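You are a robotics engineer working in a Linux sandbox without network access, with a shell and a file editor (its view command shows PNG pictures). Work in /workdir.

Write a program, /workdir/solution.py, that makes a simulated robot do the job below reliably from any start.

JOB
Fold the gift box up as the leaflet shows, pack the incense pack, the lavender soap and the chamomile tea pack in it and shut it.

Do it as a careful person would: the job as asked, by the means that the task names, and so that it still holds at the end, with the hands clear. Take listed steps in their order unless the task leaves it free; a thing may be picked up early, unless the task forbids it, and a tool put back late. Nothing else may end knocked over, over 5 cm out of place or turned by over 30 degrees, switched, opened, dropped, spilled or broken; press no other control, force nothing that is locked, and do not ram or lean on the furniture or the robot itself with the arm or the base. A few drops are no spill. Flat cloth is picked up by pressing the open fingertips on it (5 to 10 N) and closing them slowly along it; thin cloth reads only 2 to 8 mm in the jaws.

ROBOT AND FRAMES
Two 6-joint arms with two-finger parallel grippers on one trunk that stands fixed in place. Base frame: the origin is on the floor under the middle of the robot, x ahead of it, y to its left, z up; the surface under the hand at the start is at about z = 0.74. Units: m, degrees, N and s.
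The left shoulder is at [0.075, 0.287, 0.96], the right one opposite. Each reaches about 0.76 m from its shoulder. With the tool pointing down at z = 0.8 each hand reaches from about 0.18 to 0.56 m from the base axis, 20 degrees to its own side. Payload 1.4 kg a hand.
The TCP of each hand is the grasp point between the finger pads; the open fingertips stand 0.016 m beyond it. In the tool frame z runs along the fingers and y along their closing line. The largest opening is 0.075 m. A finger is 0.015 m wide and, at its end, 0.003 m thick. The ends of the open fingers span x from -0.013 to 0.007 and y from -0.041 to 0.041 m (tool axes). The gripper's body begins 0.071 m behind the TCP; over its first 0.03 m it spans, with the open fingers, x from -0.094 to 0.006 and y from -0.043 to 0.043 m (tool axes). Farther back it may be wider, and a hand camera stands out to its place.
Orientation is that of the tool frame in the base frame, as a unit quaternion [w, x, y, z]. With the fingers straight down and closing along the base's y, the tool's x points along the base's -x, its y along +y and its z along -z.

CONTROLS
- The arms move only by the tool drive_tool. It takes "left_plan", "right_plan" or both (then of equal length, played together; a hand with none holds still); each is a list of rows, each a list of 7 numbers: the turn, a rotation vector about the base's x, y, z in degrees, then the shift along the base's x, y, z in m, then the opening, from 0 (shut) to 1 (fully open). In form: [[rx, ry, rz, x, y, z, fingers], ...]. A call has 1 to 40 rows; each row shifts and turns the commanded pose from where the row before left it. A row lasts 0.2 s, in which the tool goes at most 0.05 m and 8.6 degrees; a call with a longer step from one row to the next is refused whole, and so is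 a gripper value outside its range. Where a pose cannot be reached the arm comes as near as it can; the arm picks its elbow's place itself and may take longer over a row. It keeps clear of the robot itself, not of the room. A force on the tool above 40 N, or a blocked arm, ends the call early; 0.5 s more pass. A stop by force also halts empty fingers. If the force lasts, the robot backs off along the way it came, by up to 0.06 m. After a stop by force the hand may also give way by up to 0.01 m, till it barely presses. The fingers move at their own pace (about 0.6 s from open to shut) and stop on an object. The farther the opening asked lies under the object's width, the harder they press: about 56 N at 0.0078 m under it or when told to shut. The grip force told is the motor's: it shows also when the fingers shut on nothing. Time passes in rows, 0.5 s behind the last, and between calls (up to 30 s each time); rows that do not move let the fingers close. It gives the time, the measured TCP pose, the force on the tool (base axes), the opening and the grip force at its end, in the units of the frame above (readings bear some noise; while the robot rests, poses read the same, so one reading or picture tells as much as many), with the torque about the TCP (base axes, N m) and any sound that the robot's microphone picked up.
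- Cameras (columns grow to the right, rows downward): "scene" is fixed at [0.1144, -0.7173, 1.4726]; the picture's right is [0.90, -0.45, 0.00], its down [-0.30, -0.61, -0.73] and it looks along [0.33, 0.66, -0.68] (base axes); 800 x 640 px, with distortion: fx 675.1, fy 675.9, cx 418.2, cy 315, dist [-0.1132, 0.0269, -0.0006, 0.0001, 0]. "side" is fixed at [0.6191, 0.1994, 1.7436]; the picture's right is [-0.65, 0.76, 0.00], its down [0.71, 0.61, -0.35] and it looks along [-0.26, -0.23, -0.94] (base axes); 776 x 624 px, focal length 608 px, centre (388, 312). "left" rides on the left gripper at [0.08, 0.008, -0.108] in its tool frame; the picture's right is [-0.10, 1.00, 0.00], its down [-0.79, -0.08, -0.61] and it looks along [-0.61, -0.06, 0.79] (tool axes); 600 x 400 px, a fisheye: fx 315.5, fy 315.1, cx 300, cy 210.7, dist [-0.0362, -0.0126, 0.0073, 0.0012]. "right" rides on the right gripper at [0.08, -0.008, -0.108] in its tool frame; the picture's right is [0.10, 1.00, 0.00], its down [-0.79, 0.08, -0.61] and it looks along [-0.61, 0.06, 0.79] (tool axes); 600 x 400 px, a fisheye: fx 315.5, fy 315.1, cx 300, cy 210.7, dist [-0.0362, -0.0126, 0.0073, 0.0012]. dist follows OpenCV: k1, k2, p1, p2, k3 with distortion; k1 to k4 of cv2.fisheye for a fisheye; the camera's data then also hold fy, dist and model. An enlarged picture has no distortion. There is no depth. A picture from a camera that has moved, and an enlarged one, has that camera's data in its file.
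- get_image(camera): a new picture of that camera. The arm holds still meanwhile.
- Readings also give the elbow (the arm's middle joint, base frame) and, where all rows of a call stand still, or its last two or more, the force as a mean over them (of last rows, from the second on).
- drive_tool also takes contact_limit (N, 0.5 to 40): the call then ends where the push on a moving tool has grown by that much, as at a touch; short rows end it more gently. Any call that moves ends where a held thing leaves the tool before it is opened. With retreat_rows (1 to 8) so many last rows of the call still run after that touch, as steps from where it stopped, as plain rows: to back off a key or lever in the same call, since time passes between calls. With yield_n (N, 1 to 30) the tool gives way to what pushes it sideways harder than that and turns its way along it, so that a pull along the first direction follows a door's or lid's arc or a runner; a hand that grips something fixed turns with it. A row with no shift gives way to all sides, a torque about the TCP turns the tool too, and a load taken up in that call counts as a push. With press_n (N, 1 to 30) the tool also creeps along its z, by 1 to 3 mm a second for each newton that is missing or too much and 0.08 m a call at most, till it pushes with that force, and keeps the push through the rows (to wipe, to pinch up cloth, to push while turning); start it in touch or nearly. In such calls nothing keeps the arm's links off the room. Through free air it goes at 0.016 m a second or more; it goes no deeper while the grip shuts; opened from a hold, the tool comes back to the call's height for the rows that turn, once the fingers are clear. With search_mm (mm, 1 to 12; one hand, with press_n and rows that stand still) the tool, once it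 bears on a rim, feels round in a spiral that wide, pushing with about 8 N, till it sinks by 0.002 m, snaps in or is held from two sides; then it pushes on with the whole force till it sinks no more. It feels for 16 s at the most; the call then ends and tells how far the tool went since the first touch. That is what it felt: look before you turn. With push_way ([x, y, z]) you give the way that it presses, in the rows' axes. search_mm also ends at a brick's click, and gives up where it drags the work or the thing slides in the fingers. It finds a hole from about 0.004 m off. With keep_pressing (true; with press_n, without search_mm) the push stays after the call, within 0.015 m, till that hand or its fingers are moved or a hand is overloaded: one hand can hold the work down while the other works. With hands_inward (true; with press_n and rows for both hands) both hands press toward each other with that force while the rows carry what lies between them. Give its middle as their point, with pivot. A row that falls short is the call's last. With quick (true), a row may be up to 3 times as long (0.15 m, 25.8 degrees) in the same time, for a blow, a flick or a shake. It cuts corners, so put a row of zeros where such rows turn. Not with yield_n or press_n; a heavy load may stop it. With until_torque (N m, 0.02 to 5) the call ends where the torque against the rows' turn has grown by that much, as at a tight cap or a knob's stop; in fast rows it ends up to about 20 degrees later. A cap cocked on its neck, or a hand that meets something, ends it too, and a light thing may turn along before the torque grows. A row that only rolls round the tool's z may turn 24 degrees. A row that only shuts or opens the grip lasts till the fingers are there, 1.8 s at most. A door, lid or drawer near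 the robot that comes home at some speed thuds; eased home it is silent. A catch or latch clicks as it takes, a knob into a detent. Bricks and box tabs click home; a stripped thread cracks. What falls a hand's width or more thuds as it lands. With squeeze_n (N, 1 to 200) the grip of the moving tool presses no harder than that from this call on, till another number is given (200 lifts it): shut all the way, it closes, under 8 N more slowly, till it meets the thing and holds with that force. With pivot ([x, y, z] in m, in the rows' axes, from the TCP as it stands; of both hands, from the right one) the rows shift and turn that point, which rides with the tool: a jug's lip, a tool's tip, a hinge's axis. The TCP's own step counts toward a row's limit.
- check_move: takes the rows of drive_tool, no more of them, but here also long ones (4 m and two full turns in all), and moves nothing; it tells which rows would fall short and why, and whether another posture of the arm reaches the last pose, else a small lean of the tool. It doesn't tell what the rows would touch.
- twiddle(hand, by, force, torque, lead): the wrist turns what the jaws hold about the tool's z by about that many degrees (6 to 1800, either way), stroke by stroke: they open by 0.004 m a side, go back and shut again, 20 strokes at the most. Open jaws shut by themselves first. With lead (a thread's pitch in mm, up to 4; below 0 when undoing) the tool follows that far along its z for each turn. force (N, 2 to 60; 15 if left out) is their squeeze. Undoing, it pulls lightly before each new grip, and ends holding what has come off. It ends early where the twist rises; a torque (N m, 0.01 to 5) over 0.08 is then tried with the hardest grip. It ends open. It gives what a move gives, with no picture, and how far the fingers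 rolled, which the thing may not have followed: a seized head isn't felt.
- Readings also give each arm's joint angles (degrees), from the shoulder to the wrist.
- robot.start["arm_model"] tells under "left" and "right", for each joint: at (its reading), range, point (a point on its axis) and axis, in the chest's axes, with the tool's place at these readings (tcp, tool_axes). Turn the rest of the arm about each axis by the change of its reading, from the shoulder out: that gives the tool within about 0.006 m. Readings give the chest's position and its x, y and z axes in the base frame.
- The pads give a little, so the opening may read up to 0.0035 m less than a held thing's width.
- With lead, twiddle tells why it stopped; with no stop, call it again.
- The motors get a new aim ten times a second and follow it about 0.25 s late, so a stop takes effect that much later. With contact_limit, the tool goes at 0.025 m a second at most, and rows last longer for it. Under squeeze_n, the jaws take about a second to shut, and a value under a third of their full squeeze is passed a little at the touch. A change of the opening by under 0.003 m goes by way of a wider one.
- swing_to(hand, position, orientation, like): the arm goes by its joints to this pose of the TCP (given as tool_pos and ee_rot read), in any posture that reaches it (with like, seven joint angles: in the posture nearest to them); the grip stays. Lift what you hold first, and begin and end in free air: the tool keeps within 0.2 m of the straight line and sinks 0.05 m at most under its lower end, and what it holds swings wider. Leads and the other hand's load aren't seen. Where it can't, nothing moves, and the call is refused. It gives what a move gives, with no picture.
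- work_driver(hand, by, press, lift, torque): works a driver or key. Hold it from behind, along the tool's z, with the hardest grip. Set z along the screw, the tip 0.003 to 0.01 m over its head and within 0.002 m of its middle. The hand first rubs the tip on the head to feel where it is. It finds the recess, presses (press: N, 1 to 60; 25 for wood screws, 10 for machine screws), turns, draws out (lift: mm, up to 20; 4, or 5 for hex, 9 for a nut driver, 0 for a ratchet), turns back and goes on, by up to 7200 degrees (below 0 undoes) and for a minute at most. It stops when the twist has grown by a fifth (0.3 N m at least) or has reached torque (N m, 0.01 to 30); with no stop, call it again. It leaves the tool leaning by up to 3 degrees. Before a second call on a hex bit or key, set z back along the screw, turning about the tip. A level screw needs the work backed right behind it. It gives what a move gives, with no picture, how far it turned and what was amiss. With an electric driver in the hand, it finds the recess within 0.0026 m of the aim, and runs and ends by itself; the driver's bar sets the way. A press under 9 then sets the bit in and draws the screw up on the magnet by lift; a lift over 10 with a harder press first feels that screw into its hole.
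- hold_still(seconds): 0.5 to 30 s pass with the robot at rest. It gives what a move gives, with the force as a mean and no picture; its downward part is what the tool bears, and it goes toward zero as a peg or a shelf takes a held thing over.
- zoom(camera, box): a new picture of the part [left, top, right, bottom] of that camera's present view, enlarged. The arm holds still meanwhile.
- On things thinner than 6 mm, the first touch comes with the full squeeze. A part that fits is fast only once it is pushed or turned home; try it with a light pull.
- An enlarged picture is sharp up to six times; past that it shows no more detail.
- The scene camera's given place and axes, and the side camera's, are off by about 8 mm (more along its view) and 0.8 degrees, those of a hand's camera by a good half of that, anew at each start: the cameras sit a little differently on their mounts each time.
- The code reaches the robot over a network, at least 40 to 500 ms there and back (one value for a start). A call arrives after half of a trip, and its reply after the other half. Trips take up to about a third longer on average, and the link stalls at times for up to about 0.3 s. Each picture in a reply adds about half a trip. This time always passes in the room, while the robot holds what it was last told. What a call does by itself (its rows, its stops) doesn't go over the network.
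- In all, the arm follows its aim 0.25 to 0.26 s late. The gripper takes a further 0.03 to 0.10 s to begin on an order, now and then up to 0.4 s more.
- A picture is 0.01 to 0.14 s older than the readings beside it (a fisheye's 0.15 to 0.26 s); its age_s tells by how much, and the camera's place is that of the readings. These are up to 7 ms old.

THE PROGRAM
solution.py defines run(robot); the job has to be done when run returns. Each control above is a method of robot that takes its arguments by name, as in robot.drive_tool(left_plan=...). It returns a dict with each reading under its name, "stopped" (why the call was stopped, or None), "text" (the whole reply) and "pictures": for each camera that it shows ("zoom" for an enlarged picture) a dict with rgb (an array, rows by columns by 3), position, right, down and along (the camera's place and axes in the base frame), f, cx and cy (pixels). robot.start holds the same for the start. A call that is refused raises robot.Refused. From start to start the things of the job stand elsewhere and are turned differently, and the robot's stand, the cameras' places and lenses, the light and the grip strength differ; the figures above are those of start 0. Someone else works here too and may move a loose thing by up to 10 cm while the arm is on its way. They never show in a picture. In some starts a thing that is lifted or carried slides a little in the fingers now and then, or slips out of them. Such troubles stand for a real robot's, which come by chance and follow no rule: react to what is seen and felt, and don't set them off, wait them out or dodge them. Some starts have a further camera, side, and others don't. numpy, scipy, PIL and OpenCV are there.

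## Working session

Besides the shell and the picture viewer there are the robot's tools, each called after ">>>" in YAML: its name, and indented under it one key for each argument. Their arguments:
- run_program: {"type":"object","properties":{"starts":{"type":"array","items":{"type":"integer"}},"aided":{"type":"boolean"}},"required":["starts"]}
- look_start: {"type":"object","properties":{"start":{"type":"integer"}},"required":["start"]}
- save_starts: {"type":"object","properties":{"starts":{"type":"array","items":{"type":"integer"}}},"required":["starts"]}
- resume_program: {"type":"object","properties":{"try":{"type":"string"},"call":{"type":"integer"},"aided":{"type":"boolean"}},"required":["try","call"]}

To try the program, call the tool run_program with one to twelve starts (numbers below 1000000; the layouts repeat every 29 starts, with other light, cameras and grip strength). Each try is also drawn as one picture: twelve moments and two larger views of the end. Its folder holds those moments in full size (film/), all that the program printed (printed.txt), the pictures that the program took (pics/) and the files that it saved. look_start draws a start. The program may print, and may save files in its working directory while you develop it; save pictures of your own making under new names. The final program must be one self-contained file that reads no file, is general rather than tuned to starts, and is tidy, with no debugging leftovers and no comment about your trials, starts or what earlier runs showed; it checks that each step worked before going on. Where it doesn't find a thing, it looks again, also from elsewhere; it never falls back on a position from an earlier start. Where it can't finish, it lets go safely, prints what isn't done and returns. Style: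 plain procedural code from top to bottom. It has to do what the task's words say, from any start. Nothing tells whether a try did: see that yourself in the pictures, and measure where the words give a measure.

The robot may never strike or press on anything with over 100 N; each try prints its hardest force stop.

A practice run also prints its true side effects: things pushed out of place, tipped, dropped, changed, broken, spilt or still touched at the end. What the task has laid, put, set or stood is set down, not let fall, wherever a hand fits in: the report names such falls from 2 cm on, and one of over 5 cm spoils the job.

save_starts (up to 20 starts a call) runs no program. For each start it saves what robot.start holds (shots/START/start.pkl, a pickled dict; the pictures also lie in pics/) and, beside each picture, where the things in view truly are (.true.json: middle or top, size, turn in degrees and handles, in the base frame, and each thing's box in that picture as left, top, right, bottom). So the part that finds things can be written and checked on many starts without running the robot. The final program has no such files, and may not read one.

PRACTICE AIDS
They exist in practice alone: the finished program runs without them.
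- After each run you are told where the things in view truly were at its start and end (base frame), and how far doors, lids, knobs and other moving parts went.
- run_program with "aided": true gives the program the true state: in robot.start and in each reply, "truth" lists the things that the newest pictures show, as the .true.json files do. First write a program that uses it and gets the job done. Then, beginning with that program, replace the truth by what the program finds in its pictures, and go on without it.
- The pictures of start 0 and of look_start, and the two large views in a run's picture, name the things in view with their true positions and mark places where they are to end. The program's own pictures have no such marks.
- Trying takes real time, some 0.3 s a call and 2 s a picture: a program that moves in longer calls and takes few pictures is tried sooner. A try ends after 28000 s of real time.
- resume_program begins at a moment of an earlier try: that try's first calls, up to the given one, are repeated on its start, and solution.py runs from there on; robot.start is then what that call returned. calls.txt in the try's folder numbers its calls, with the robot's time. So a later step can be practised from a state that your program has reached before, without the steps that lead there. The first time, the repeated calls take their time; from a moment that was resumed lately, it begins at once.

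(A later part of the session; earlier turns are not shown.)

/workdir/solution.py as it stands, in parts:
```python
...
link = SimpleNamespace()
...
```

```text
truly, parts that move: gift box right back ear turns from 90 (shut) to 0 (open) degrees: 0 at the start, -29.8 to 149 on the way, 89.4 at the end; gift box right lid wing turns from 90 (shut) to 0 (open) degrees: 0 at the start, -1.1 to 152.2 on the way, 87.8 at the end; gift box front wall turns from 90 (shut) to 0 (open) degrees: -0 at the start, -1.6 to 90.7 on the way, 89.4 at the end; gift box back wall turns from 90 (shut) to 0 (open) degrees: -0 at the start, -2.6 to 87.5 on the way, 87.5 at the end; gift box wall top turns from 90 (shut) to 0 (open) degrees: -0 at the start, -0.1 to 97.7 on the way, 83.3 at the end; gift box lid turns from 90 (shut) to 0 (open) degrees: -0 at the start, -0.5 to 94.9 on the way, 94.9 at the end; gift box left side turns from 90 (shut) to 0 (open) degrees: 0 at the start, 0 to 147.2 on the way, 90 at the end; gift box left front ear turns from 90 (shut) to 0 (open) degrees: -0 at the start, -26.5 to 147.2 on the way, 89.6 at the end
fold the far side up: the ear slid out of the fingers
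The gift box is folded, packed and shut.

start 439: the program ran to its end; ended at 1421 s after 702 calls; force stops 0; side effects: none; picture: runs/089_start439/film.png
truly, at the start (base frame, m): gift box middle [0.412, -0.119, 0.741], turned -22.0 degrees; incense pack middle [0.607, -0.142, 0.75], turned 90.0 degrees; gift box inside top [0.412, -0.117, 0.743], turned -22.0 degrees; lavender soap middle [0.522, 0.397, 0.75], turned 76.0 degrees; chamomile tea pack middle [0.395, 0.322, 0.75], turned 87.0 degrees; gift box left side middle [0.304, -0.075, 0.741], turned to 0.0 degrees (shut 90.0, open 0.0); gift box left front ear middle [0.264, -0.175, 0.741], turned to -0.0 degrees (shut 90.0, open 0.0); gift box front wall middle [0.372, -0.217, 0.741], turned to -0.0 degrees (shut 90.0, open 0.0); gift box wall top middle [0.362, -0.242, 0.741], turned to -0.0 degrees (shut 90.0, open 0.0); gift box left back ear middle [0.344, 0.022, 0.741], turned to 0.0 degrees (shut 90.0, open 0.0); gift box inner wall middle [0.352, -0.267, 0.741], turned to 0.0 degrees (shut 90.0, open 0.0); gift box left lid wing middle [0.393, 0.115, 0.741], turned to 0.0 degrees (shut 90.0, open 0.0); gift box back wall middle [0.451, -0.021, 0.741], turned to -0.0 degrees (shut 90.0, open 0.0); gift box right side middle [0.519, -0.162, 0.741], turned to 0.0 degrees (shut 90.0, open 0.0); gift box right front ear middle [0.478, -0.262, 0.741], turned to -0.0 degrees (shut 90.0, open 0.0); gift box right back ear middle [0.558, -0.064, 0.741], turned to 0.0 degrees (shut 90.0, open 0.0)
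truly, at the end (base frame, m): gift box middle [0.381, -0.04, 0.741], turned 11.0 degrees; incense pack middle [0.372, 0.013, 0.753], turned 10.0 degrees; gift box inside top [0.381, -0.039, 0.743], turned 11.0 degrees; lavender soap middle [0.422, -0.046, 0.753], turned -80.0 degrees; chamomile tea pack middle [0.349, -0.063, 0.753], turned -80.0 degrees; gift box left front ear middle [0.334, -0.129, 0.766], turned to 89.6 degrees (shut 90.0, open 0.0); gift box wall top middle [0.395, -0.117, 0.79], turned to 80.6 degrees (shut 90.0, open 0.0); gift box front wall middle [0.396, -0.121, 0.766], turned to 89.5 degrees (shut 90.0, open 0.0); gift box inner wall middle [0.395, -0.114, 0.767], turned to 98.5 degrees (shut 90.0, open 0.0); gift box lid flap middle [0.394, -0.109, 0.764], turned to 85.1 degrees (shut 90.0, open 0.0); gift box left side middle [0.291, -0.057, 0.766], turned to 89.6 degrees (shut 90.0, open 0.0); gift box left lid wing middle [0.294, -0.052, 0.768], turned to 88.3 degrees (shut 90.0, open 0.0); gift box lid middle [0.38, -0.033, 0.787], turned to 94.7 degrees (shut 90.0, open 0.0); gift box back wall middle [0.366, 0.041, 0.766], turned to 87.5 degrees (shut 90.0, open 0.0); gift box left back ear middle [0.303, 0.025, 0.766], turned to 89.4 degrees (shut 90.0, open 0.0); gift box right back ear middle [0.43, 0.049, 0.766], turned to 89.4 degrees (shut 90.0, open 0.0)
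truly, parts that move: gift box left side turns from 90 (shut) to 0 (open) degrees: 0 at the start, 0 to 147.8 on the way, 89.6 at the end; gift box left front ear turns from 90 (shut) to 0 (open) degrees: -0 at the start, -27.8 to 148.9 on the way, 89.6 at the end; gift box front wall turns from 90 (shut) to 0 (open) degrees: -0 at the start, -3 to 90.6 on the way, 89.5 at the end; gift box wall top turns from 90 (shut) to 0 (open) degrees: -0 at the start, -0.1 to 97.6 on the way, 80.6 at the end; gift box left back ear turns from 90 (shut) to 0 (open) degrees: 0 at the start, -27.8 to 148.8 on the way, 89.4 at the end; gift box inner wall turns from 90 (shut) to 0 (open) degrees: 0 at the start, 0 to 109.8 on the way, 98.5 at the end; gift box left lid wing turns from 90 (shut) to 0 (open) degrees: 0 at the start, -0.4 to 150.1 on the way, 88.3 at the end; gift box back wall turns from 90 (shut) to 0 (open) degrees: -0 at the start, -2.3 to 90.5 on the way, 87.5 at the end
fold the far side up: the box is not as it was thought to be
fold the far side up: the ear slid out of the fingers
fold the far side up: the box is not as it was thought to be
The gift box is folded, packed and shut.

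start 441: the program ran to its end; ended at 1091 s after 519 calls; force stops 0; side effects: none; picture: runs/089_start441/film.png
truly, at the start (base frame, m): gift box middle [0.309, -0.069, 0.741], turned 22.0 degrees; incense pack middle [0.638, -0.322, 0.75], turned 168.0 degrees; gift box inside top [0.309, -0.067, 0.743], turned 22.0 degrees; lavender soap middle [0.229, 0.347, 0.75], turned -73.0 degrees; chamomile tea pack middle [0.466, 0.374, 0.75], turned -74.0 degrees; gift box front wall middle [0.35, -0.166, 0.741], turned to -0.0 degrees (shut 90.0, open 0.0); gift box right lid wing middle [0.327, 0.165, 0.741], turned to 0.0 degrees (shut 90.0, open 0.0); gift box wall top middle [0.36, -0.192, 0.741], turned to -0.0 degrees (shut 90.0, open 0.0); gift box left side middle [0.203, -0.113, 0.741], turned to 0.0 degrees (shut 90.0, open 0.0); gift box right side middle [0.416, -0.024, 0.741], turned to 0.0 degrees (shut 90.0, open 0.0); gift box inner wall middle [0.371, -0.217, 0.741], turned to 0.0 degrees (shut 90.0, open 0.0); gift box left front ear middle [0.244, -0.212, 0.741], turned to -0.0 degrees (shut 90.0, open 0.0); gift box right front ear middle [0.457, -0.124, 0.741], turned to -0.0 degrees (shut 90.0, open 0.0); gift box back wall middle [0.269, 0.029, 0.741], turned to -0.0 degrees (shut 90.0, open 0.0); gift box right back ear middle [0.376, 0.073, 0.741], turned to 0.0 degrees (shut 90.0, open 0.0); gift box left back ear middle [0.163, -0.015, 0.741], turned to 0.0 degrees (shut 90.0, open 0.0)
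truly, at the end (base frame, m): gift box middle [0.381, -0.043, 0.741], turned 13.0 degrees; incense pack middle [0.368, 0.01, 0.753], turned -166.0 degrees; gift box inside top [0.38, -0.042, 0.743], turned 13.0 degrees; lavender soap middle [0.422, -0.053, 0.753], turned -78.0 degrees; chamomile tea pack middle [0.348, -0.064, 0.753], turned -78.0 degrees; gift box left front ear middle [0.338, -0.134, 0.766], turned to 89.6 degrees (shut 90.0, open 0.0); gift box wall top middle [0.398, -0.12, 0.79], turned to 79.4 degrees (shut 90.0, open 0.0); gift box front wall middle [0.399, -0.123, 0.766], turned to 89.5 degrees (shut 90.0, open 0.0); gift box inner wall middle [0.398, -0.116, 0.767], turned to 99.6 degrees (shut 90.0, open 0.0); gift box lid flap middle [0.396, -0.112, 0.764], turned to 85.2 degrees (shut 90.0, open 0.0); gift box left side middle [0.291, -0.064, 0.766], turned to 89.6 degrees (shut 90.0, open 0.0); gift box left lid wing middle [0.294, -0.058, 0.768], turned to 88.4 degrees (shut 90.0, open 0.0); gift box right front ear middle [0.459, -0.106, 0.766], turned to 89.6 degrees (shut 90.0, open 0.0); gift box lid middle [0.379, -0.036, 0.787], turned to 94.6 degrees (shut 90.0, open 0.0); gift box back wall middle [0.362, 0.037, 0.766], turned to 87.5 degrees (shut 90.0, open 0.0); gift box right back ear middle [0.426, 0.048, 0.766], turned to 89.4 degrees (shut 90.0, open 0.0)
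truly, parts that move: gift box front wall turns from 90 (shut) to 0 (open) degrees: -0 at the start, -2.8 to 90.6 on the way, 89.5 at the end; gift box right lid wing turns from 90 (shut) to 0 (open) degrees: 0 at the start, -0.6 to 153.8 on the way, 88.2 at the end; gift box wall top turns from 90 (shut) to 0 (open) degrees: -0 at the start, -0.2 to 97.9 on the way, 79.4 at the end; gift box left side turns from 90 (shut) to 0 (open) degrees: 0 at the start, 0 to 147.1 on the way, 89.6 at the end; gift box right side turns from 90 (shut) to 0 (open) degrees: 0 at the start, -0.2 to 149.2 on the way, 89.6 at the end; gift box inner wall turns from 90 (shut) to 0 (open) degrees: 0 at the start, 0 to 109.9 on the way, 99.6 at the end; gift box left front ear turns from 90 (shut) to 0 (open) degrees: -0 at the start, -26.2 to 149.7 on the way, 89.6 at the end; gift box right front ear turns from 90 (shut) to 0 (open) degrees: -0 at the start, -32.3 to 148.1 on the way, 89.6 at the end
The gift box is folded, packed and shut.

start 443: the program ran to its end; ended at 1305 s after 583 calls; force stops 0; side effects: none; picture: runs/089_start443/film.png
truly, at the start (base frame, m): gift box middle [0.466, -0.063, 0.741], turned 0.0 degrees; incense pack middle [0.674, -0.307, 0.75], turned -110.0 degrees; gift box inside top [0.466, -0.062, 0.743], turned 0.0 degrees; lavender soap middle [0.602, 0.245, 0.75], turned -53.0 degrees; chamomile tea pack middle [0.407, 0.349, 0.75], turned 97.0 degrees; teal t-shirt middle [0.409, -0.672, 0.789]; rope basket middle [0.417, -0.695, 0.78], turned -90.0 degrees; gift box inner wall middle [0.465, -0.223, 0.741], turned to 0.0 degrees (shut 90.0, open 0.0); gift box wall top middle [0.465, -0.196, 0.741], turned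 to -0.0 degrees (shut 90.0, open 0.0); gift box left front ear middle [0.35, -0.171, 0.741], turned to -0.0 degrees (shut 90.0, open 0.0); gift box lid flap middle [0.466, 0.239, 0.741], turned to 0.0 degrees (shut 90.0, open 0.0); gift box front wall middle [0.465, -0.169, 0.741], turned to -0.0 degrees (shut 90.0, open 0.0); gift box left lid wing middle [0.361, 0.146, 0.741], turned to 0.0 degrees (shut 90.0, open 0.0)
truly, at the end (base frame, m): gift box middle [0.382, -0.038, 0.741], turned 12.0 degrees; incense pack middle [0.373, 0.016, 0.753], turned -169.0 degrees; gift box inside top [0.381, -0.037, 0.743], turned 12.0 degrees; lavender soap middle [0.423, -0.044, 0.753], turned -78.0 degrees; chamomile tea pack middle [0.347, -0.058, 0.753], turned -79.0 degrees; gift box left front ear middle [0.336, -0.128, 0.766], turned to 89.6 degrees (shut 90.0, open 0.0); gift box wall top middle [0.397, -0.115, 0.79], turned to 81.0 degrees (shut 90.0, open 0.0); gift box front wall middle [0.398, -0.118, 0.766], turned to 89.5 degrees (shut 90.0, open 0.0); gift box inner wall middle [0.397, -0.112, 0.767], turned to 98.1 degrees (shut 90.0, open 0.0); gift box lid flap middle [0.396, -0.107, 0.764], turned to 85.1 degrees (shut 90.0, open 0.0); gift box left side middle [0.292, -0.057, 0.766], turned to 89.6 degrees (shut 90.0, open 0.0); gift box left lid wing middle [0.295, -0.051, 0.768], turned to 88.3 degrees (shut 90.0, open 0.0); gift box right front ear middle [0.459, -0.102, 0.766], turned to 89.6 degrees (shut 90.0, open 0.0); gift box lid middle [0.38, -0.031, 0.787], turned to 94.6 degrees (shut 90.0, open 0.0); gift box back wall middle [0.365, 0.043, 0.766], turned to 87.5 degrees (shut 90.0, open 0.0); gift box left back ear middle [0.302, 0.025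, 0.766], turned to 89.4 degrees (shut 90.0, open 0.0)
truly, parts that move: gift box inner wall turns from 90 (shut) to 0 (open) degrees: 0 at the start, 0 to 109.9 on the way, 98.1 at the end; gift box wall top turns from 90 (shut) to 0 (open) degrees: -0 at the start, -0.1 to 98.1 on the way, 81 at the end; gift box left front ear turns from 90 (shut) to 0 (open) degrees: -0 at the start, -27.8 to 148.6 on the way, 89.6 at the end; gift box lid flap turns from 90 (shut) to 0 (open) degrees: 0 at the start, -19.8 to 121.3 on the way, 85.1 at the end; gift box front wall turns from 90 (shut) to 0 (open) degrees: -0 at the start, -3.7 to 90.6 on the way, 89.5 at the end; gift box left lid wing turns from 90 (shut) to 0 (open) degrees: 0 at the start, -0.6 to 149.9 on the way, 88.3 at the end; gift box lid turns from 90 (shut) to 0 (open) degrees: 0 at the start, -1 to 94.6 on the way, 94.6 at the end; gift box left side turns from 90 (shut) to 0 (open) degrees: 0 at the start, 0 to 148.2 on the way, 89.6 at the end
The gift box is folded, packed and shut.

start 445: the program ran to its end; ended at 1175 s after 586 calls; force stops 0; side effects: none; picture: runs/089_start445/film.png
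truly, at the start (base frame, m): gift box middle [0.324, -0.172, 0.741], turned -29.0 degrees; incense pack middle [0.411, -0.492, 0.75], turned -139.0 degrees; gift box inside top [0.325, -0.171, 0.743], turned -29.0 degrees; lavender soap middle [0.524, 0.14, 0.75], turned -47.0 degrees; chamomile tea pack middle [0.401, 0.219, 0.75], turned 104.0 degrees; gift box left back ear middle [0.275, -0.024, 0.741], turned to 0.0 degrees (shut 90.0, open 0.0); gift box left lid wing middle [0.335, 0.062, 0.741], turned to 0.0 degrees (shut 90.0, open 0.0); gift box back wall middle [0.376, -0.08, 0.741], turned to -0.0 degrees (shut 90.0, open 0.0); gift box lid middle [0.425, 0.008, 0.741], turned to 0.0 degrees (shut 90.0, open 0.0); gift box left side middle [0.223, -0.115, 0.741], turned to 0.0 degrees (shut 90.0, open 0.0); gift box front wall middle [0.272, -0.264, 0.741], turned to -0.0 degrees (shut 90.0, open 0.0); gift box right front ear middle [0.372, -0.322, 0.741], turned to -0.0 degrees (shut 90.0, open 0.0); gift box wall top middle [0.259, -0.288, 0.741], turned to -0.0 degrees (shut 90.0, open 0.0); gift box lid flap middle [0.472, 0.092, 0.741], turned to 0.0 degrees (shut 90.0, open 0.0); gift box inner wall middle [0.246, -0.312, 0.741], turned to 0.0 degrees (shut 90.0, open 0.0); gift box right side middle [0.425, -0.229, 0.741], turned to 0.0 degrees (shut 90.0, open 0.0)
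truly, at the end (base frame, m): gift box middle [0.379, -0.041, 0.741], turned 12.0 degrees; incense pack middle [0.368, 0.012, 0.753], turned -167.0 degrees; gift box inside top [0.379, -0.04, 0.743], turned 12.0 degrees; lavender soap middle [0.422, -0.048, 0.753], turned -78.0 degrees; chamomile tea pack middle [0.346, -0.061, 0.753], turned 102.0 degrees; gift box left front ear middle [0.335, -0.131, 0.766], turned to 89.6 degrees (shut 90.0, open 0.0); gift box wall top middle [0.396, -0.118, 0.79], turned to 82.8 degrees (shut 90.0, open 0.0); gift box front wall middle [0.397, -0.121, 0.766], turned to 89.4 degrees (shut 90.0, open 0.0); gift box inner wall middle [0.396, -0.114, 0.767], turned to 96.3 degrees (shut 90.0, open 0.0); gift box lid flap middle [0.395, -0.11, 0.763], turned to 85.5 degrees (shut 90.0, open 0.0); gift box left side middle [0.29, -0.061, 0.766], turned to 89.6 degrees (shut 90.0, open 0.0); gift box left lid wing middle [0.293, -0.056, 0.768], turned to 87.8 degrees (shut 90.0, open 0.0); gift box lid middle [0.378, -0.035, 0.786], turned to 94.3 degrees (shut 90.0, open 0.0); gift box back wall middle [0.362, 0.039, 0.766], turned to 88.1 degrees (shut 90.0, open 0.0); gift box left back ear middle [0.299, 0.021, 0.766], turned to 89.5 degrees (shut 90.0, open 0.0); gift box right back ear middle [0.426, 0.049, 0.766], turned to 89.5 degrees (shut 90.0, open 0.0)
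truly, parts that move: gift box left back ear turns from 90 (shut) to 0 (open) degrees: 0 at the start, -27.4 to 147.8 on the way, 89.5 at the end; gift box left lid wing turns from 90 (shut) to 0 (open) degrees: 0 at the start, -0.4 to 149.7 on the way, 87.8 at the end; gift box back wall turns from 90 (shut) to 0 (open) degrees: -0 at the start, -1.6 to 90.6 on the way, 88.1 at the end; gift box lid turns from 90 (shut) to 0 (open) degrees: 0 at the start, -0.9 to 94.3 on the way, 94.3 at the end; gift box left side turns from 90 (shut) to 0 (open) degrees: 0 at the start, 0 to 147.4 on the way, 89.6 at the end; gift box front wall turns from 90 (shut) to 0 (open) degrees: -0 at the start, -2.9 to 90.6 on the way, 89.4 at the end; gift box right front ear turns from 90 (shut) to 0 (open) degrees: -0 at the start, -33.9 to 148.6 on the way, 89.6 at the end; gift box wall top turns from 90 (shut) to 0 (open) degrees: -0 at the start, -0.2 to 98.2 on the way, 82.8 at the end
The gift box is folded, packed and shut.

start 448: the program ran to its end; ended at 1261 s after 620 calls; force stops 0; side effects: none; picture: runs/089_start448/film.png
truly, at the start (base frame, m): gift box middle [0.481, -0.05, 0.741], turned 163.0 degrees; incense pack middle [0.616, -0.328, 0.75], turned 11.0 degrees; gift box inside top [0.481, -0.052, 0.743], turned 163.0 degrees; lavender soap middle [0.322, 0.289, 0.75], turned 126.0 degrees; chamomile tea pack middle [0.553, 0.314, 0.75], turned -132.0 degrees; gift box right front ear middle [0.401, 0.086, 0.741], turned to -0.0 degrees (shut 90.0, open 0.0); gift box right back ear middle [0.341, -0.118, 0.741], turned to 0.0 degrees (shut 90.0, open 0.0); gift box right side middle [0.371, -0.017, 0.741], turned to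 0.0 degrees (shut 90.0, open 0.0); gift box right lid wing middle [0.321, -0.221, 0.741], turned to 0.0 degrees (shut 90.0, open 0.0); gift box wall top middle [0.52, 0.077, 0.741], turned to -0.0 degrees (shut 90.0, open 0.0); gift box inner wall middle [0.527, 0.103, 0.741], turned to 0.0 degrees (shut 90.0, open 0.0); gift box front wall middle [0.512, 0.051, 0.741], turned to -0.0 degrees (shut 90.0, open 0.0); gift box back wall middle [0.451, -0.152, 0.741], turned to -0.0 degrees (shut 90.0, open 0.0); gift box lid middle [0.423, -0.248, 0.741], turned to 0.0 degrees (shut 90.0, open 0.0); gift box lid flap middle [0.395, -0.34, 0.741], turned to 0.0 degrees (shut 90.0, open 0.0); gift box left back ear middle [0.562, -0.184, 0.741], turned to 0.0 degrees (shut 90.0, open 0.0)
truly, at the end (base frame, m): gift box middle [0.378, 0.042, 0.741], turned 169.0 degrees; incense pack middle [0.369, -0.008, 0.753], turned -11.0 degrees; gift box inside top [0.378, 0.041, 0.743], turned 169.0 degrees; lavender soap middle [0.421, 0.052, 0.753], turned 80.0 degrees; chamomile tea pack middle [0.346, 0.064, 0.753], turned 80.0 degrees; gift box right front ear middle [0.331, 0.131, 0.766], turned to 89.6 degrees (shut 90.0, open 0.0); gift box wall top middle [0.393, 0.119, 0.79], turned to 79.8 degrees (shut 90.0, open 0.0); gift box front wall middle [0.393, 0.123, 0.766], turned to 89.5 degrees (shut 90.0, open 0.0); gift box inner wall middle [0.392, 0.116, 0.767], turned to 99.2 degrees (shut 90.0, open 0.0); gift box lid flap middle [0.391, 0.111, 0.763], turned to 85.6 degrees (shut 90.0, open 0.0); gift box right side middle [0.288, 0.059, 0.766], turned to 89.6 degrees (shut 90.0, open 0.0); gift box right lid wing middle [0.291, 0.054, 0.768], turned to 88.9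 degrees (shut 90.0, open 0.0); gift box left front ear middle [0.454, 0.108, 0.766], turned to 89.6 degrees (shut 90.0, open 0.0); gift box lid middle [0.377, 0.036, 0.786], turned to 94.3 degrees (shut 90.0, open 0.0); gift box back wall middle [0.363, -0.039, 0.766], turned to 88.2 degrees (shut 90.0, open 0.0); gift box right back ear middle [0.3, -0.023, 0.766], turned to 89.5 degrees (shut 90.0, open 0.0)
truly, parts that move: gift box right front ear turns from 90 (shut) to 0 (open) degrees: -0 at the start, -27.1 to 148.2 on the way, 89.6 at the end; gift box right back ear turns from 90 (shut) to 0 (open) degrees: 0 at the start, -27.5 to 148.5 on the way, 89.5 at the end; gift box right side turns from 90 (shut) to 0 (open) degrees: 0 at the start, 0 to 147.4 on the way, 89.6 at the end; gift box right lid wing turns from 90 (shut) to 0 (open) degrees: 0 at the start, 0 to 151.8 on the way, 88.9 at the end; gift box wall top turns from 90 (shut) to 0 (open) degrees: -0 at the start, -0.1 to 97.6 on the way, 79.8 at the end; gift box inner wall turns from 90 (shut) to 0 (open) degrees: 0 at the start, 0 to 109.4 on the way, 99.2 at the end; gift box front wall turns from 90 (shut) to 0 (open) degrees: -0 at the start, -3.5 to 90.6 on the way, 89.5 at the end; gift box back wall turns from 90 (shut) to 0 (open) degrees: -0 at the start, -2.8 to 90.4 on the way, 88.2 at the end
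The gift box is folded, packed and shut.

start 452: the program ran to its end; ended at 1116 s after 606 calls; force stops 0; side effects: none; picture: runs/089_start452/film.png
truly, at the start (base frame, m): gift box middle [0.437, -0.092, 0.741], turned 13.0 degrees; incense pack middle [0.551, -0.36, 0.75], turned 59.0 degrees; gift box inside top [0.437, -0.091, 0.743], turned 13.0 degrees; lavender soap middle [0.644, 0.256, 0.75], turned 103.0 degrees; chamomile tea pack middle [0.477, 0.294, 0.75], turned 168.0 degrees; gift box left front ear middle [0.35, -0.223, 0.741], turned to -0.0 degrees (shut 90.0, open 0.0); gift box lid flap middle [0.368, 0.202, 0.741], turned to 0.0 degrees (shut 90.0, open 0.0); teal t-shirt middle [0.409, -0.772, 0.789]; gift box inner wall middle [0.474, -0.248, 0.741], turned to 0.0 degrees (shut 90.0, open 0.0); gift box wall top middle [0.468, -0.222, 0.741], turned to -0.0 degrees (shut 90.0, open 0.0); gift box front wall middle [0.462, -0.195, 0.741], turned to -0.0 degrees (shut 90.0, open 0.0); rope basket middle [0.417, -0.795, 0.78], turned -90.0 degrees; gift box left side middle [0.325, -0.119, 0.741], turned to 0.0 degrees (shut 90.0, open 0.0)
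truly, at the end (base frame, m): gift box middle [0.383, -0.037, 0.741], turned 12.0 degrees; incense pack middle [0.37, 0.018, 0.753], turned 12.0 degrees; gift box inside top [0.382, -0.035, 0.743], turned 12.0 degrees; lavender soap middle [0.424, -0.04, 0.753], turned 101.0 degrees; chamomile tea pack middle [0.349, -0.058, 0.753], turned 101.0 degrees; gift box left front ear middle [0.338, -0.126, 0.766], turned to 89.6 degrees (shut 90.0, open 0.0); gift box wall top middle [0.399, -0.113, 0.79], turned to 81.6 degrees (shut 90.0, open 0.0); gift box front wall middle [0.4, -0.117, 0.766], turned to 89.5 degrees (shut 90.0, open 0.0); gift box inner wall middle [0.398, -0.11, 0.767], turned to 97.5 degrees (shut 90.0, open 0.0); gift box lid flap middle [0.397, -0.105, 0.764], turned to 85.1 degrees (shut 90.0, open 0.0); gift box left side middle [0.293, -0.056, 0.766], turned to 89.8 degrees (shut 90.0, open 0.0); gift box left lid wing middle [0.296, -0.05, 0.768], turned to 87.9 degrees (shut 90.0, open 0.0); gift box right front ear middle [0.46, -0.1, 0.766], turned to 89.6 degrees (shut 90.0, open 0.0); gift box lid middle [0.381, -0.03, 0.787], turned to 94.6 degrees (shut 90.0, open 0.0); gift box back wall middle [0.366, 0.044, 0.766], turned to 87.5 degrees (shut 90.0, open 0.0); gift box left back ear middle [0.303, 0.027, 0.766], turned to 89.4 degrees (shut 90.0, open 0.0)
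truly, parts that move: gift box left front ear turns from 90 (shut) to 0 (open) degrees: -0 at the start, -27.8 to 148.2 on the way, 89.6 at the end; gift box lid flap turns from 90 (shut) to 0 (open) degrees: 0 at the start, -19.5 to 123.3 on the way, 85.1 at the end; gift box inner wall turns from 90 (shut) to 0 (open) degrees: 0 at the start, 0 to 107.7 on the way, 97.5 at the end; gift box wall top turns from 90 (shut) to 0 (open) degrees: -0 at the start, -0.1 to 98 on the way, 81.6 at the end; gift box front wall turns from 90 (shut) to 0 (open) degrees: -0 at the start, -3.7 to 90.6 on the way, 89.5 at the end; gift box left side turns from 90 (shut) to 0 (open) degrees: 0 at the start, 0 to 147.7 on the way, 89.8 at the end; gift box lid turns from 90 (shut) to 0 (open) degrees: 0 at the start, -0.7 to 94.6 on the way, 94.6 at the end; gift box right lid wing turns from 90 (shut) to 0 (open) degrees: 0 at the start, -0.5 to 151.5 on the way, 87.8 at the end
The gift box is folded, packed and shut.

start 455: the program ran to its end; ended at 1027 s after 567 calls; force stops 0; side effects: none; picture: runs/089_start455/film.png
truly, at the start (base frame, m): gift box middle [0.321, -0.186, 0.741], turned 9.0 degrees; incense pack middle [0.595, -0.372, 0.75], turned -150.0 degrees; gift box inside top [0.32, -0.184, 0.743], turned 9.0 degrees; lavender soap middle [0.536, 0.105, 0.75], turned -120.0 degrees; chamomile tea pack middle [0.446, 0.317, 0.75], turned 65.0 degrees; gift box lid flap middle [0.271, 0.112, 0.741], turned to 0.0 degrees (shut 90.0, open 0.0); gift box right lid wing middle [0.39, 0.038, 0.741], turned to 0.0 degrees (shut 90.0, open 0.0); gift box lid middle [0.287, 0.018, 0.741], turned to 0.0 degrees (shut 90.0, open 0.0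); gift box left lid wing middle [0.182, 0.003, 0.741], turned to 0.0 degrees (shut 90.0, open 0.0); gift box back wall middle [0.303, -0.081, 0.741], turned to -0.0 degrees (shut 90.0, open 0.0); gift box right back ear middle [0.417, -0.063, 0.741], turned to 0.0 degrees (shut 90.0, open 0.0); gift box left side middle [0.206, -0.205, 0.741], turned to 0.0 degrees (shut 90.0, open 0.0); gift box left back ear middle [0.189, -0.101, 0.741], turned to 0.0 degrees (shut 90.0, open 0.0); gift box front wall middle [0.338, -0.29, 0.741], turned to -0.0 degrees (shut 90.0, open 0.0); gift box left front ear middle [0.224, -0.311, 0.741], turned to -0.0 degrees (shut 90.0, open 0.0); gift box wall top middle [0.342, -0.317, 0.741], turned to -0.0 degrees (shut 90.0, open 0.0)
truly, at the end (base frame, m): gift box middle [0.384, -0.037, 0.741], turned 12.0 degrees; incense pack middle [0.371, 0.016, 0.753], turned -168.0 degrees; gift box inside top [0.384, -0.036, 0.743], turned 12.0 degrees; chamomile tea pack middle [0.351, -0.058, 0.753], turned -78.0 degrees; gift box left front ear middle [0.339, -0.127, 0.766], turned to 89.6 degrees (shut 90.0, open 0.0); gift box wall top middle [0.401, -0.114, 0.79], turned to 80.5 degrees (shut 90.0, open 0.0); gift box front wall middle [0.401, -0.117, 0.766], turned to 89.5 degrees (shut 90.0, open 0.0); gift box inner wall middle [0.4, -0.11, 0.767], turned to 98.5 degrees (shut 90.0, open 0.0); gift box lid flap middle [0.399, -0.106, 0.765], turned to 85.3 degrees (shut 90.0, open 0.0); gift box left side middle [0.295, -0.056, 0.766], turned to 89.6 degrees (shut 90.0, open 0.0); gift box left lid wing middle [0.298, -0.05, 0.768], turned to 90.2 degrees (shut 90.0, open 0.0); gift box lid middle [0.383, -0.03, 0.787], turned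 to 94.5 degrees (shut 90.0, open 0.0); gift box back wall middle [0.367, 0.044, 0.766], turned to 87.5 degrees (shut 90.0, open 0.0); gift box left back ear middle [0.305, 0.026, 0.766], turned to 89.4 degrees (shut 90.0, open 0.0); gift box right back ear middle [0.432, 0.053, 0.766], turned to 89.4 degrees (shut 90.0, open 0.0); gift box right lid wing middle [0.469, -0.015, 0.768], turned to 87.8 degrees (shut 90.0, open 0.0)
truly, parts that move: gift box lid flap turns from 90 (shut) to 0 (open) degrees: 0 at the start, -19.7 to 123.7 on the way, 85.3 at the end; gift box right lid wing turns from 90 (shut) to 0 (open) degrees: 0 at the start, -1.1 to 153.6 on the way, 87.8 at the end; gift box lid turns from 90 (shut) to 0 (open) degrees: 0 at the start, -1 to 94.5 on the way, 94.5 at the end; gift box left lid wing turns from 90 (shut) to 0 (open) degrees: 0 at the start, 0 to 155.1 on the way, 90.2 at the end; gift box back wall turns from 90 (shut) to 0 (open) degrees: -0 at the start, -1.6 to 89.4 on the way, 87.5 at the end; gift box right back ear turns from 90 (shut) to 0 (open) degrees: 0 at the start, -32.5 to 150.3 on the way, 89.4 at the end; gift box left side turns from 90 (shut) to 0 (open) degrees: 0 at the start, 0 to 146.8 on the way, 89.6 at the end; gift box left back ear turns from 90 (shut) to 0 (open) degrees: 0 at the start, -25.4 to 148.2 on the way, 89.4 at the end
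The gift box is folded, packed and shut.

start 458: the program ran to its end; ended at 1113 s after 634 calls; force stops 0; side effects: none; picture: runs/089_start458/film.png
truly, at the start (base frame, m): gift box middle [0.269, -0.062, 0.741], turned 2.0 degrees; incense pack middle [0.452, -0.314, 0.75], turned -166.0 degrees; gift box inside top [0.269, -0.06, 0.743], turned 2.0 degrees; lavender soap middle [0.555, 0.333, 0.75], turned 156.0 degrees; chamomile tea pack middle [0.348, 0.349, 0.75], turned 85.0 degrees; gift box right side middle [0.385, -0.059, 0.741], turned to 0.0 degrees (shut 90.0, open 0.0); gift box right lid wing middle [0.368, 0.15, 0.741], turned to 0.0 degrees (shut 90.0, open 0.0); gift box lid flap middle [0.26, 0.24, 0.741], turned to 0.0 degrees (shut 90.0, open 0.0); gift box front wall middle [0.272, -0.168, 0.741], turned to -0.0 degrees (shut 90.0, open 0.0); gift box right front ear middle [0.387, -0.166, 0.741], turned to -0.0 degrees (shut 90.0, open 0.0); gift box lid middle [0.263, 0.144, 0.741], turned to 0.0 degrees (shut 90.0, open 0.0); gift box wall top middle [0.273, -0.195, 0.741], turned to -0.0 degrees (shut 90.0, open 0.0); gift box inner wall middle [0.273, -0.222, 0.741], turned to 0.0 degrees (shut 90.0, open 0.0); gift box back wall middle [0.266, 0.044, 0.741], turned to -0.0 degrees (shut 90.0, open 0.0); gift box right back ear middle [0.381, 0.046, 0.741], turned to 0.0 degrees (shut 90.0, open 0.0); gift box left side middle [0.153, -0.065, 0.741], turned to 0.0 degrees (shut 90.0, open 0.0)
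truly, at the end (base frame, m): gift box middle [0.387, -0.046, 0.741], turned 10.0 degrees; incense pack middle [0.379, 0.008, 0.753], turned -171.0 degrees; gift box inside top [0.387, -0.045, 0.743], turned 10.0 degrees; lavender soap middle [0.429, -0.054, 0.753], turned 99.0 degrees; chamomile tea pack middle [0.355, -0.068, 0.753], turned -81.0 degrees; gift box left front ear middle [0.338, -0.134, 0.766], turned to 89.6 degrees (shut 90.0, open 0.0); gift box wall top middle [0.4, -0.124, 0.79], turned to 81.5 degrees (shut 90.0, open 0.0); gift box front wall middle [0.401, -0.127, 0.766], turned to 89.5 degrees (shut 90.0, open 0.0); gift box inner wall middle [0.399, -0.12, 0.767], turned to 97.6 degrees (shut 90.0, open 0.0); gift box lid flap middle [0.399, -0.115, 0.764], turned to 85.1 degrees (shut 90.0, open 0.0); gift box left side middle [0.297, -0.061, 0.766], turned to 89.6 degrees (shut 90.0, open 0.0); gift box left lid wing middle [0.3, -0.056, 0.768], turned to 87.8 degrees (shut 90.0, open 0.0); gift box lid middle [0.386, -0.039, 0.787], turned to 94.6 degrees (shut 90.0, open 0.0); gift box back wall middle [0.373, 0.035, 0.766], turned to 87.5 degrees (shut 90.0, open 0.0); gift box left back ear middle [0.31, 0.02, 0.766], turned to 89.4 degrees (shut 90.0, open 0.0); gift box right back ear middle [0.438, 0.042, 0.766], turned to 89.4 degrees (shut 90.0, open 0.0)
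truly, parts that move: gift box right side turns from 90 (shut) to 0 (open) degrees: 0 at the start, 0 to 149.6 on the way, 89.6 at the end; gift box right lid wing turns from 90 (shut) to 0 (open) degrees: 0 at the start, -0.1 to 154.8 on the way, 89.2 at the end; gift box lid flap turns from 90 (shut) to 0 (open) degrees: 0 at the start, -18.1 to 124.2 on the way, 85.1 at the end; gift box front wall turns from 90 (shut) to 0 (open) degrees: -0 at the start, -2.9 to 90.6 on the way, 89.5 at the end; gift box right front ear turns from 90 (shut) to 0 (open) degrees: -0 at the start, -34 to 149.7 on the way, 89.6 at the end; gift box lid turns from 90 (shut) to 0 (open) degrees: 0 at the start, -1 to 94.6 on the way, 94.6 at the end; gift box wall top turns from 90 (shut) to 0 (open) degrees: -0 at the start, -0.1 to 98.2 on the way, 81.5 at the end; gift box inner wall turns from 90 (shut) to 0 (open) degrees: 0 at the start, 0 to 108.7 on the way, 97.6 at the end
fold the far side up: the ear slid out of the fingers
The gift box is folded, packed and shut.

start 461: the program ran to its end; ended at 1394 s after 616 calls; force stops 0; side effects: none; picture: runs/089_start461/film.png
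truly, at the start (base frame, m): gift box middle [0.385, -0.208, 0.741], turned -9.0 degrees; incense pack middle [0.551, -0.435, 0.75], turned -48.0 degrees; gift box inside top [0.385, -0.206, 0.743], turned -9.0 degrees; lavender soap middle [0.495, 0.173, 0.75], turned 139.0 degrees; chamomile tea pack middle [0.256, 0.116, 0.75], turned 162.0 degrees; gift box left lid wing middle [0.312, 0.015, 0.741], turned to 0.0 degrees (shut 90.0, open 0.0); gift box left side middle [0.27, -0.191, 0.741], turned to 0.0 degrees (shut 90.0, open 0.0); gift box left front ear middle [0.255, -0.297, 0.741], turned to -0.0 degrees (shut 90.0, open 0.0); gift box front wall middle [0.369, -0.313, 0.741], turned to -0.0 degrees (shut 90.0, open 0.0); gift box left back ear middle [0.286, -0.087, 0.741], turned to 0.0 degrees (shut 90.0, open 0.0); gift box wall top middle [0.365, -0.34, 0.741], turned to -0.0 degrees (shut 90.0, open 0.0); gift box inner wall middle [0.361, -0.366, 0.741], turned to 0.0 degrees (shut 90.0, open 0.0); gift box lid middle [0.416, -0.004, 0.741], turned to 0.0 degrees (shut 90.0, open 0.0); gift box back wall middle [0.401, -0.104, 0.741], turned to -0.0 degrees (shut 90.0, open 0.0); gift box lid flap middle [0.43, 0.091, 0.741], turned to 0.0 degrees (shut 90.0, open 0.0); gift box right side middle [0.499, -0.225, 0.741], turned to 0.0 degrees (shut 90.0, open 0.0)
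truly, at the end (base frame, m): gift box middle [0.381, -0.047, 0.741], turned 11.0 degrees; incense pack middle [0.369, 0.005, 0.753], turned 11.0 degrees; gift box inside top [0.38, -0.045, 0.743], turned 11.0 degrees; lavender soap middle [0.42, -0.056, 0.753], turned 101.0 degrees; chamomile tea pack middle [0.348, -0.073, 0.753], turned 102.0 degrees; gift box left front ear middle [0.335, -0.136, 0.766], turned to 89.6 degrees (shut 90.0, open 0.0); gift box wall top middle [0.396, -0.124, 0.79], turned to 82.7 degrees (shut 90.0, open 0.0); gift box front wall middle [0.397, -0.127, 0.766], turned to 89.4 degrees (shut 90.0, open 0.0); gift box inner wall middle [0.396, -0.12, 0.767], turned to 96.4 degrees (shut 90.0, open 0.0); gift box lid flap middle [0.395, -0.116, 0.765], turned to 85.4 degrees (shut 90.0, open 0.0); gift box left side middle [0.291, -0.065, 0.766], turned to 89.6 degrees (shut 90.0, open 0.0); gift box left lid wing middle [0.294, -0.06, 0.768], turned to 88.6 degrees (shut 90.0, open 0.0); gift box right front ear middle [0.458, -0.111, 0.766], turned to 89.6 degrees (shut 90.0, open 0.0); gift box lid middle [0.379, -0.04, 0.787], turned to 94.3 degrees (shut 90.0, open 0.0); gift box back wall middle [0.364, 0.034, 0.766], turned to 87.5 degrees (shut 90.0, open 0.0); gift box left back ear middle [0.302, 0.017, 0.766], turned to 89.4 degrees (shut 90.0, open 0.0)
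truly, parts that move: gift box left lid wing turns from 90 (shut) to 0 (open) degrees: 0 at the start, 0 to 149.5 on the way, 88.6 at the end; gift box left side turns from 90 (shut) to 0 (open) degrees: 0 at the start, 0 to 148 on the way, 89.6 at the end; gift box left front ear turns from 90 (shut) to 0 (open) degrees: -0 at the start, -27.8 to 147.8 on the way, 89.6 at the end; gift box front wall turns from 90 (shut) to 0 (open) degrees: -0 at the start, -2.5 to 90.6 on the way, 89.4 at the end; gift box left back ear turns from 90 (shut) to 0 (open) degrees: 0 at the start, -27.8 to 148.7 on the way, 89.4 at the end; gift box wall top turns from 90 (shut) to 0 (open) degrees: -0 at the start, -0.1 to 98 on the way, 82.7 at the end; gift box inner wall turns from 90 (shut) to 0 (open) degrees: 0 at the start, 0 to 103.5 on the way, 96.4 at the end; gift box lid turns from 90 (shut) to 0 (open) degrees: 0 at the start, -1 to 94.3 on the way, 94.3 at the end
The gift box is folded, packed and shut.
```

```bash
cd /workdir && cmp solution.py w/solution_089.py && cmp solution.py runs/089_start461/solution.py && echo same; grep -c "dev_\|#D\|link.note\|open(\|truth" solution.py; python3 - <<'E'
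import glob,os
from PIL import Image, ImageDraw
runs=[435,436,437,439,441,443,445,448,452,455,458,461]
W,H=450,300
for idx,name in ((-3,'packed'),(-1,'shut')):
    sheet=Image.new('RGB',(W*3,H*4))
    for i,s in enumerate(runs):
        f=sorted(glob.glob(f'runs/089_start{s}/pics/*.png'))[idx]
        im=Image.open(f).convert('RGB').resize((W,H))
        ImageDraw.Draw(im).text((4,4),f'{s} {os.path.basename(f)}',fill=(255,255,0))
        sheet.paste(im,(W*(i%3),H*(i//3)))
    sheet.save(f'v/{name}89.jpg',quality=88)
E
for d in runs/089_start*; do echo "$d: $(cat $d/printed.txt | tr '\n' '|')"; done; ls runs/089_start439/pics/*.png | xargs -n1 basename | sed -n '25,130p' | tr '\n' ' '
```

```text
same
0
runs/089_start435: The gift box is folded, packed and shut.|
runs/089_start436: The gift box is folded, packed and shut.|
runs/089_start437: fold the far side up: the ear slid out of the fingers|The gift box is folded, packed and shut.|
runs/089_start439: fold the far side up: the box is not as it was thought to be|fold the far side up: the ear slid out of the fingers|fold the far side up: the box is not as it was thought to be|The gift box is folded, packed and shut.|
runs/089_start441: The gift box is folded, packed and shut.|
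runs/089_start443: The gift box is folded, packed and shut.|
runs/089_start445: The gift box is folded, packed and shut.|
runs/089_start448: The gift box is folded, packed and shut.|
runs/089_start452: The gift box is folded, packed and shut.|
runs/089_start455: The gift box is folded, packed and shut.|
runs/089_start458: fold the far side up: the ear slid out of the fingers|The gift box is folded, packed and shut.|
runs/089_start461: The gift box is folded, packed and shut.|
079_right.png 084_right.png 087_right.png 105_right.png 110_left.png 113_left.png 128_left.png 133_left.png 137_right.png 146_left.png 149_right.png 159_left.png 162_right.png 171_left.png 177_right.png 182_right.png 193_right.png 203_left.png 212_left.png 221_left.png 223_right.png 226_left.png 228_right.png 233_right.png 237_left.png 240_left.png 246_right.png 251_right.png 261_right.png 275_left.png 277_right.png 280_left.png 282_right.png 287_right.png 291_left.png 295_left.png 298_right.png 306_left.png 311_left.png 317_left.png 326_left.png 328_right.png 331_left.png 333_right.png 337_right.png 342_left.png 345_left.png 349_left.png 356_left.png 373_left.png 379_right.png 383_right.png 391_right.png 401_left.png 409_left.png 426_left.png 433_right.png 452_right.png 471_right.png 495_left.png 516_right.png 520_right.png 531_right.png 536_right.png 562_right.png 573_left.png 582_left.png 603_left.png 623_left.png 644_right.png 646_right.png 650_right.png 654_right.png 661_right.png 664_right.png 671_right.png 673_right.png 677_left.png 680_left.png 689_left.png 692_left.png 701_left.png 703_left.png 707_left.png 710_left.png 717_left.png 720_left.png 729_left.png 731_left.png 735_right.png 738_left.png 762_left.png 
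```

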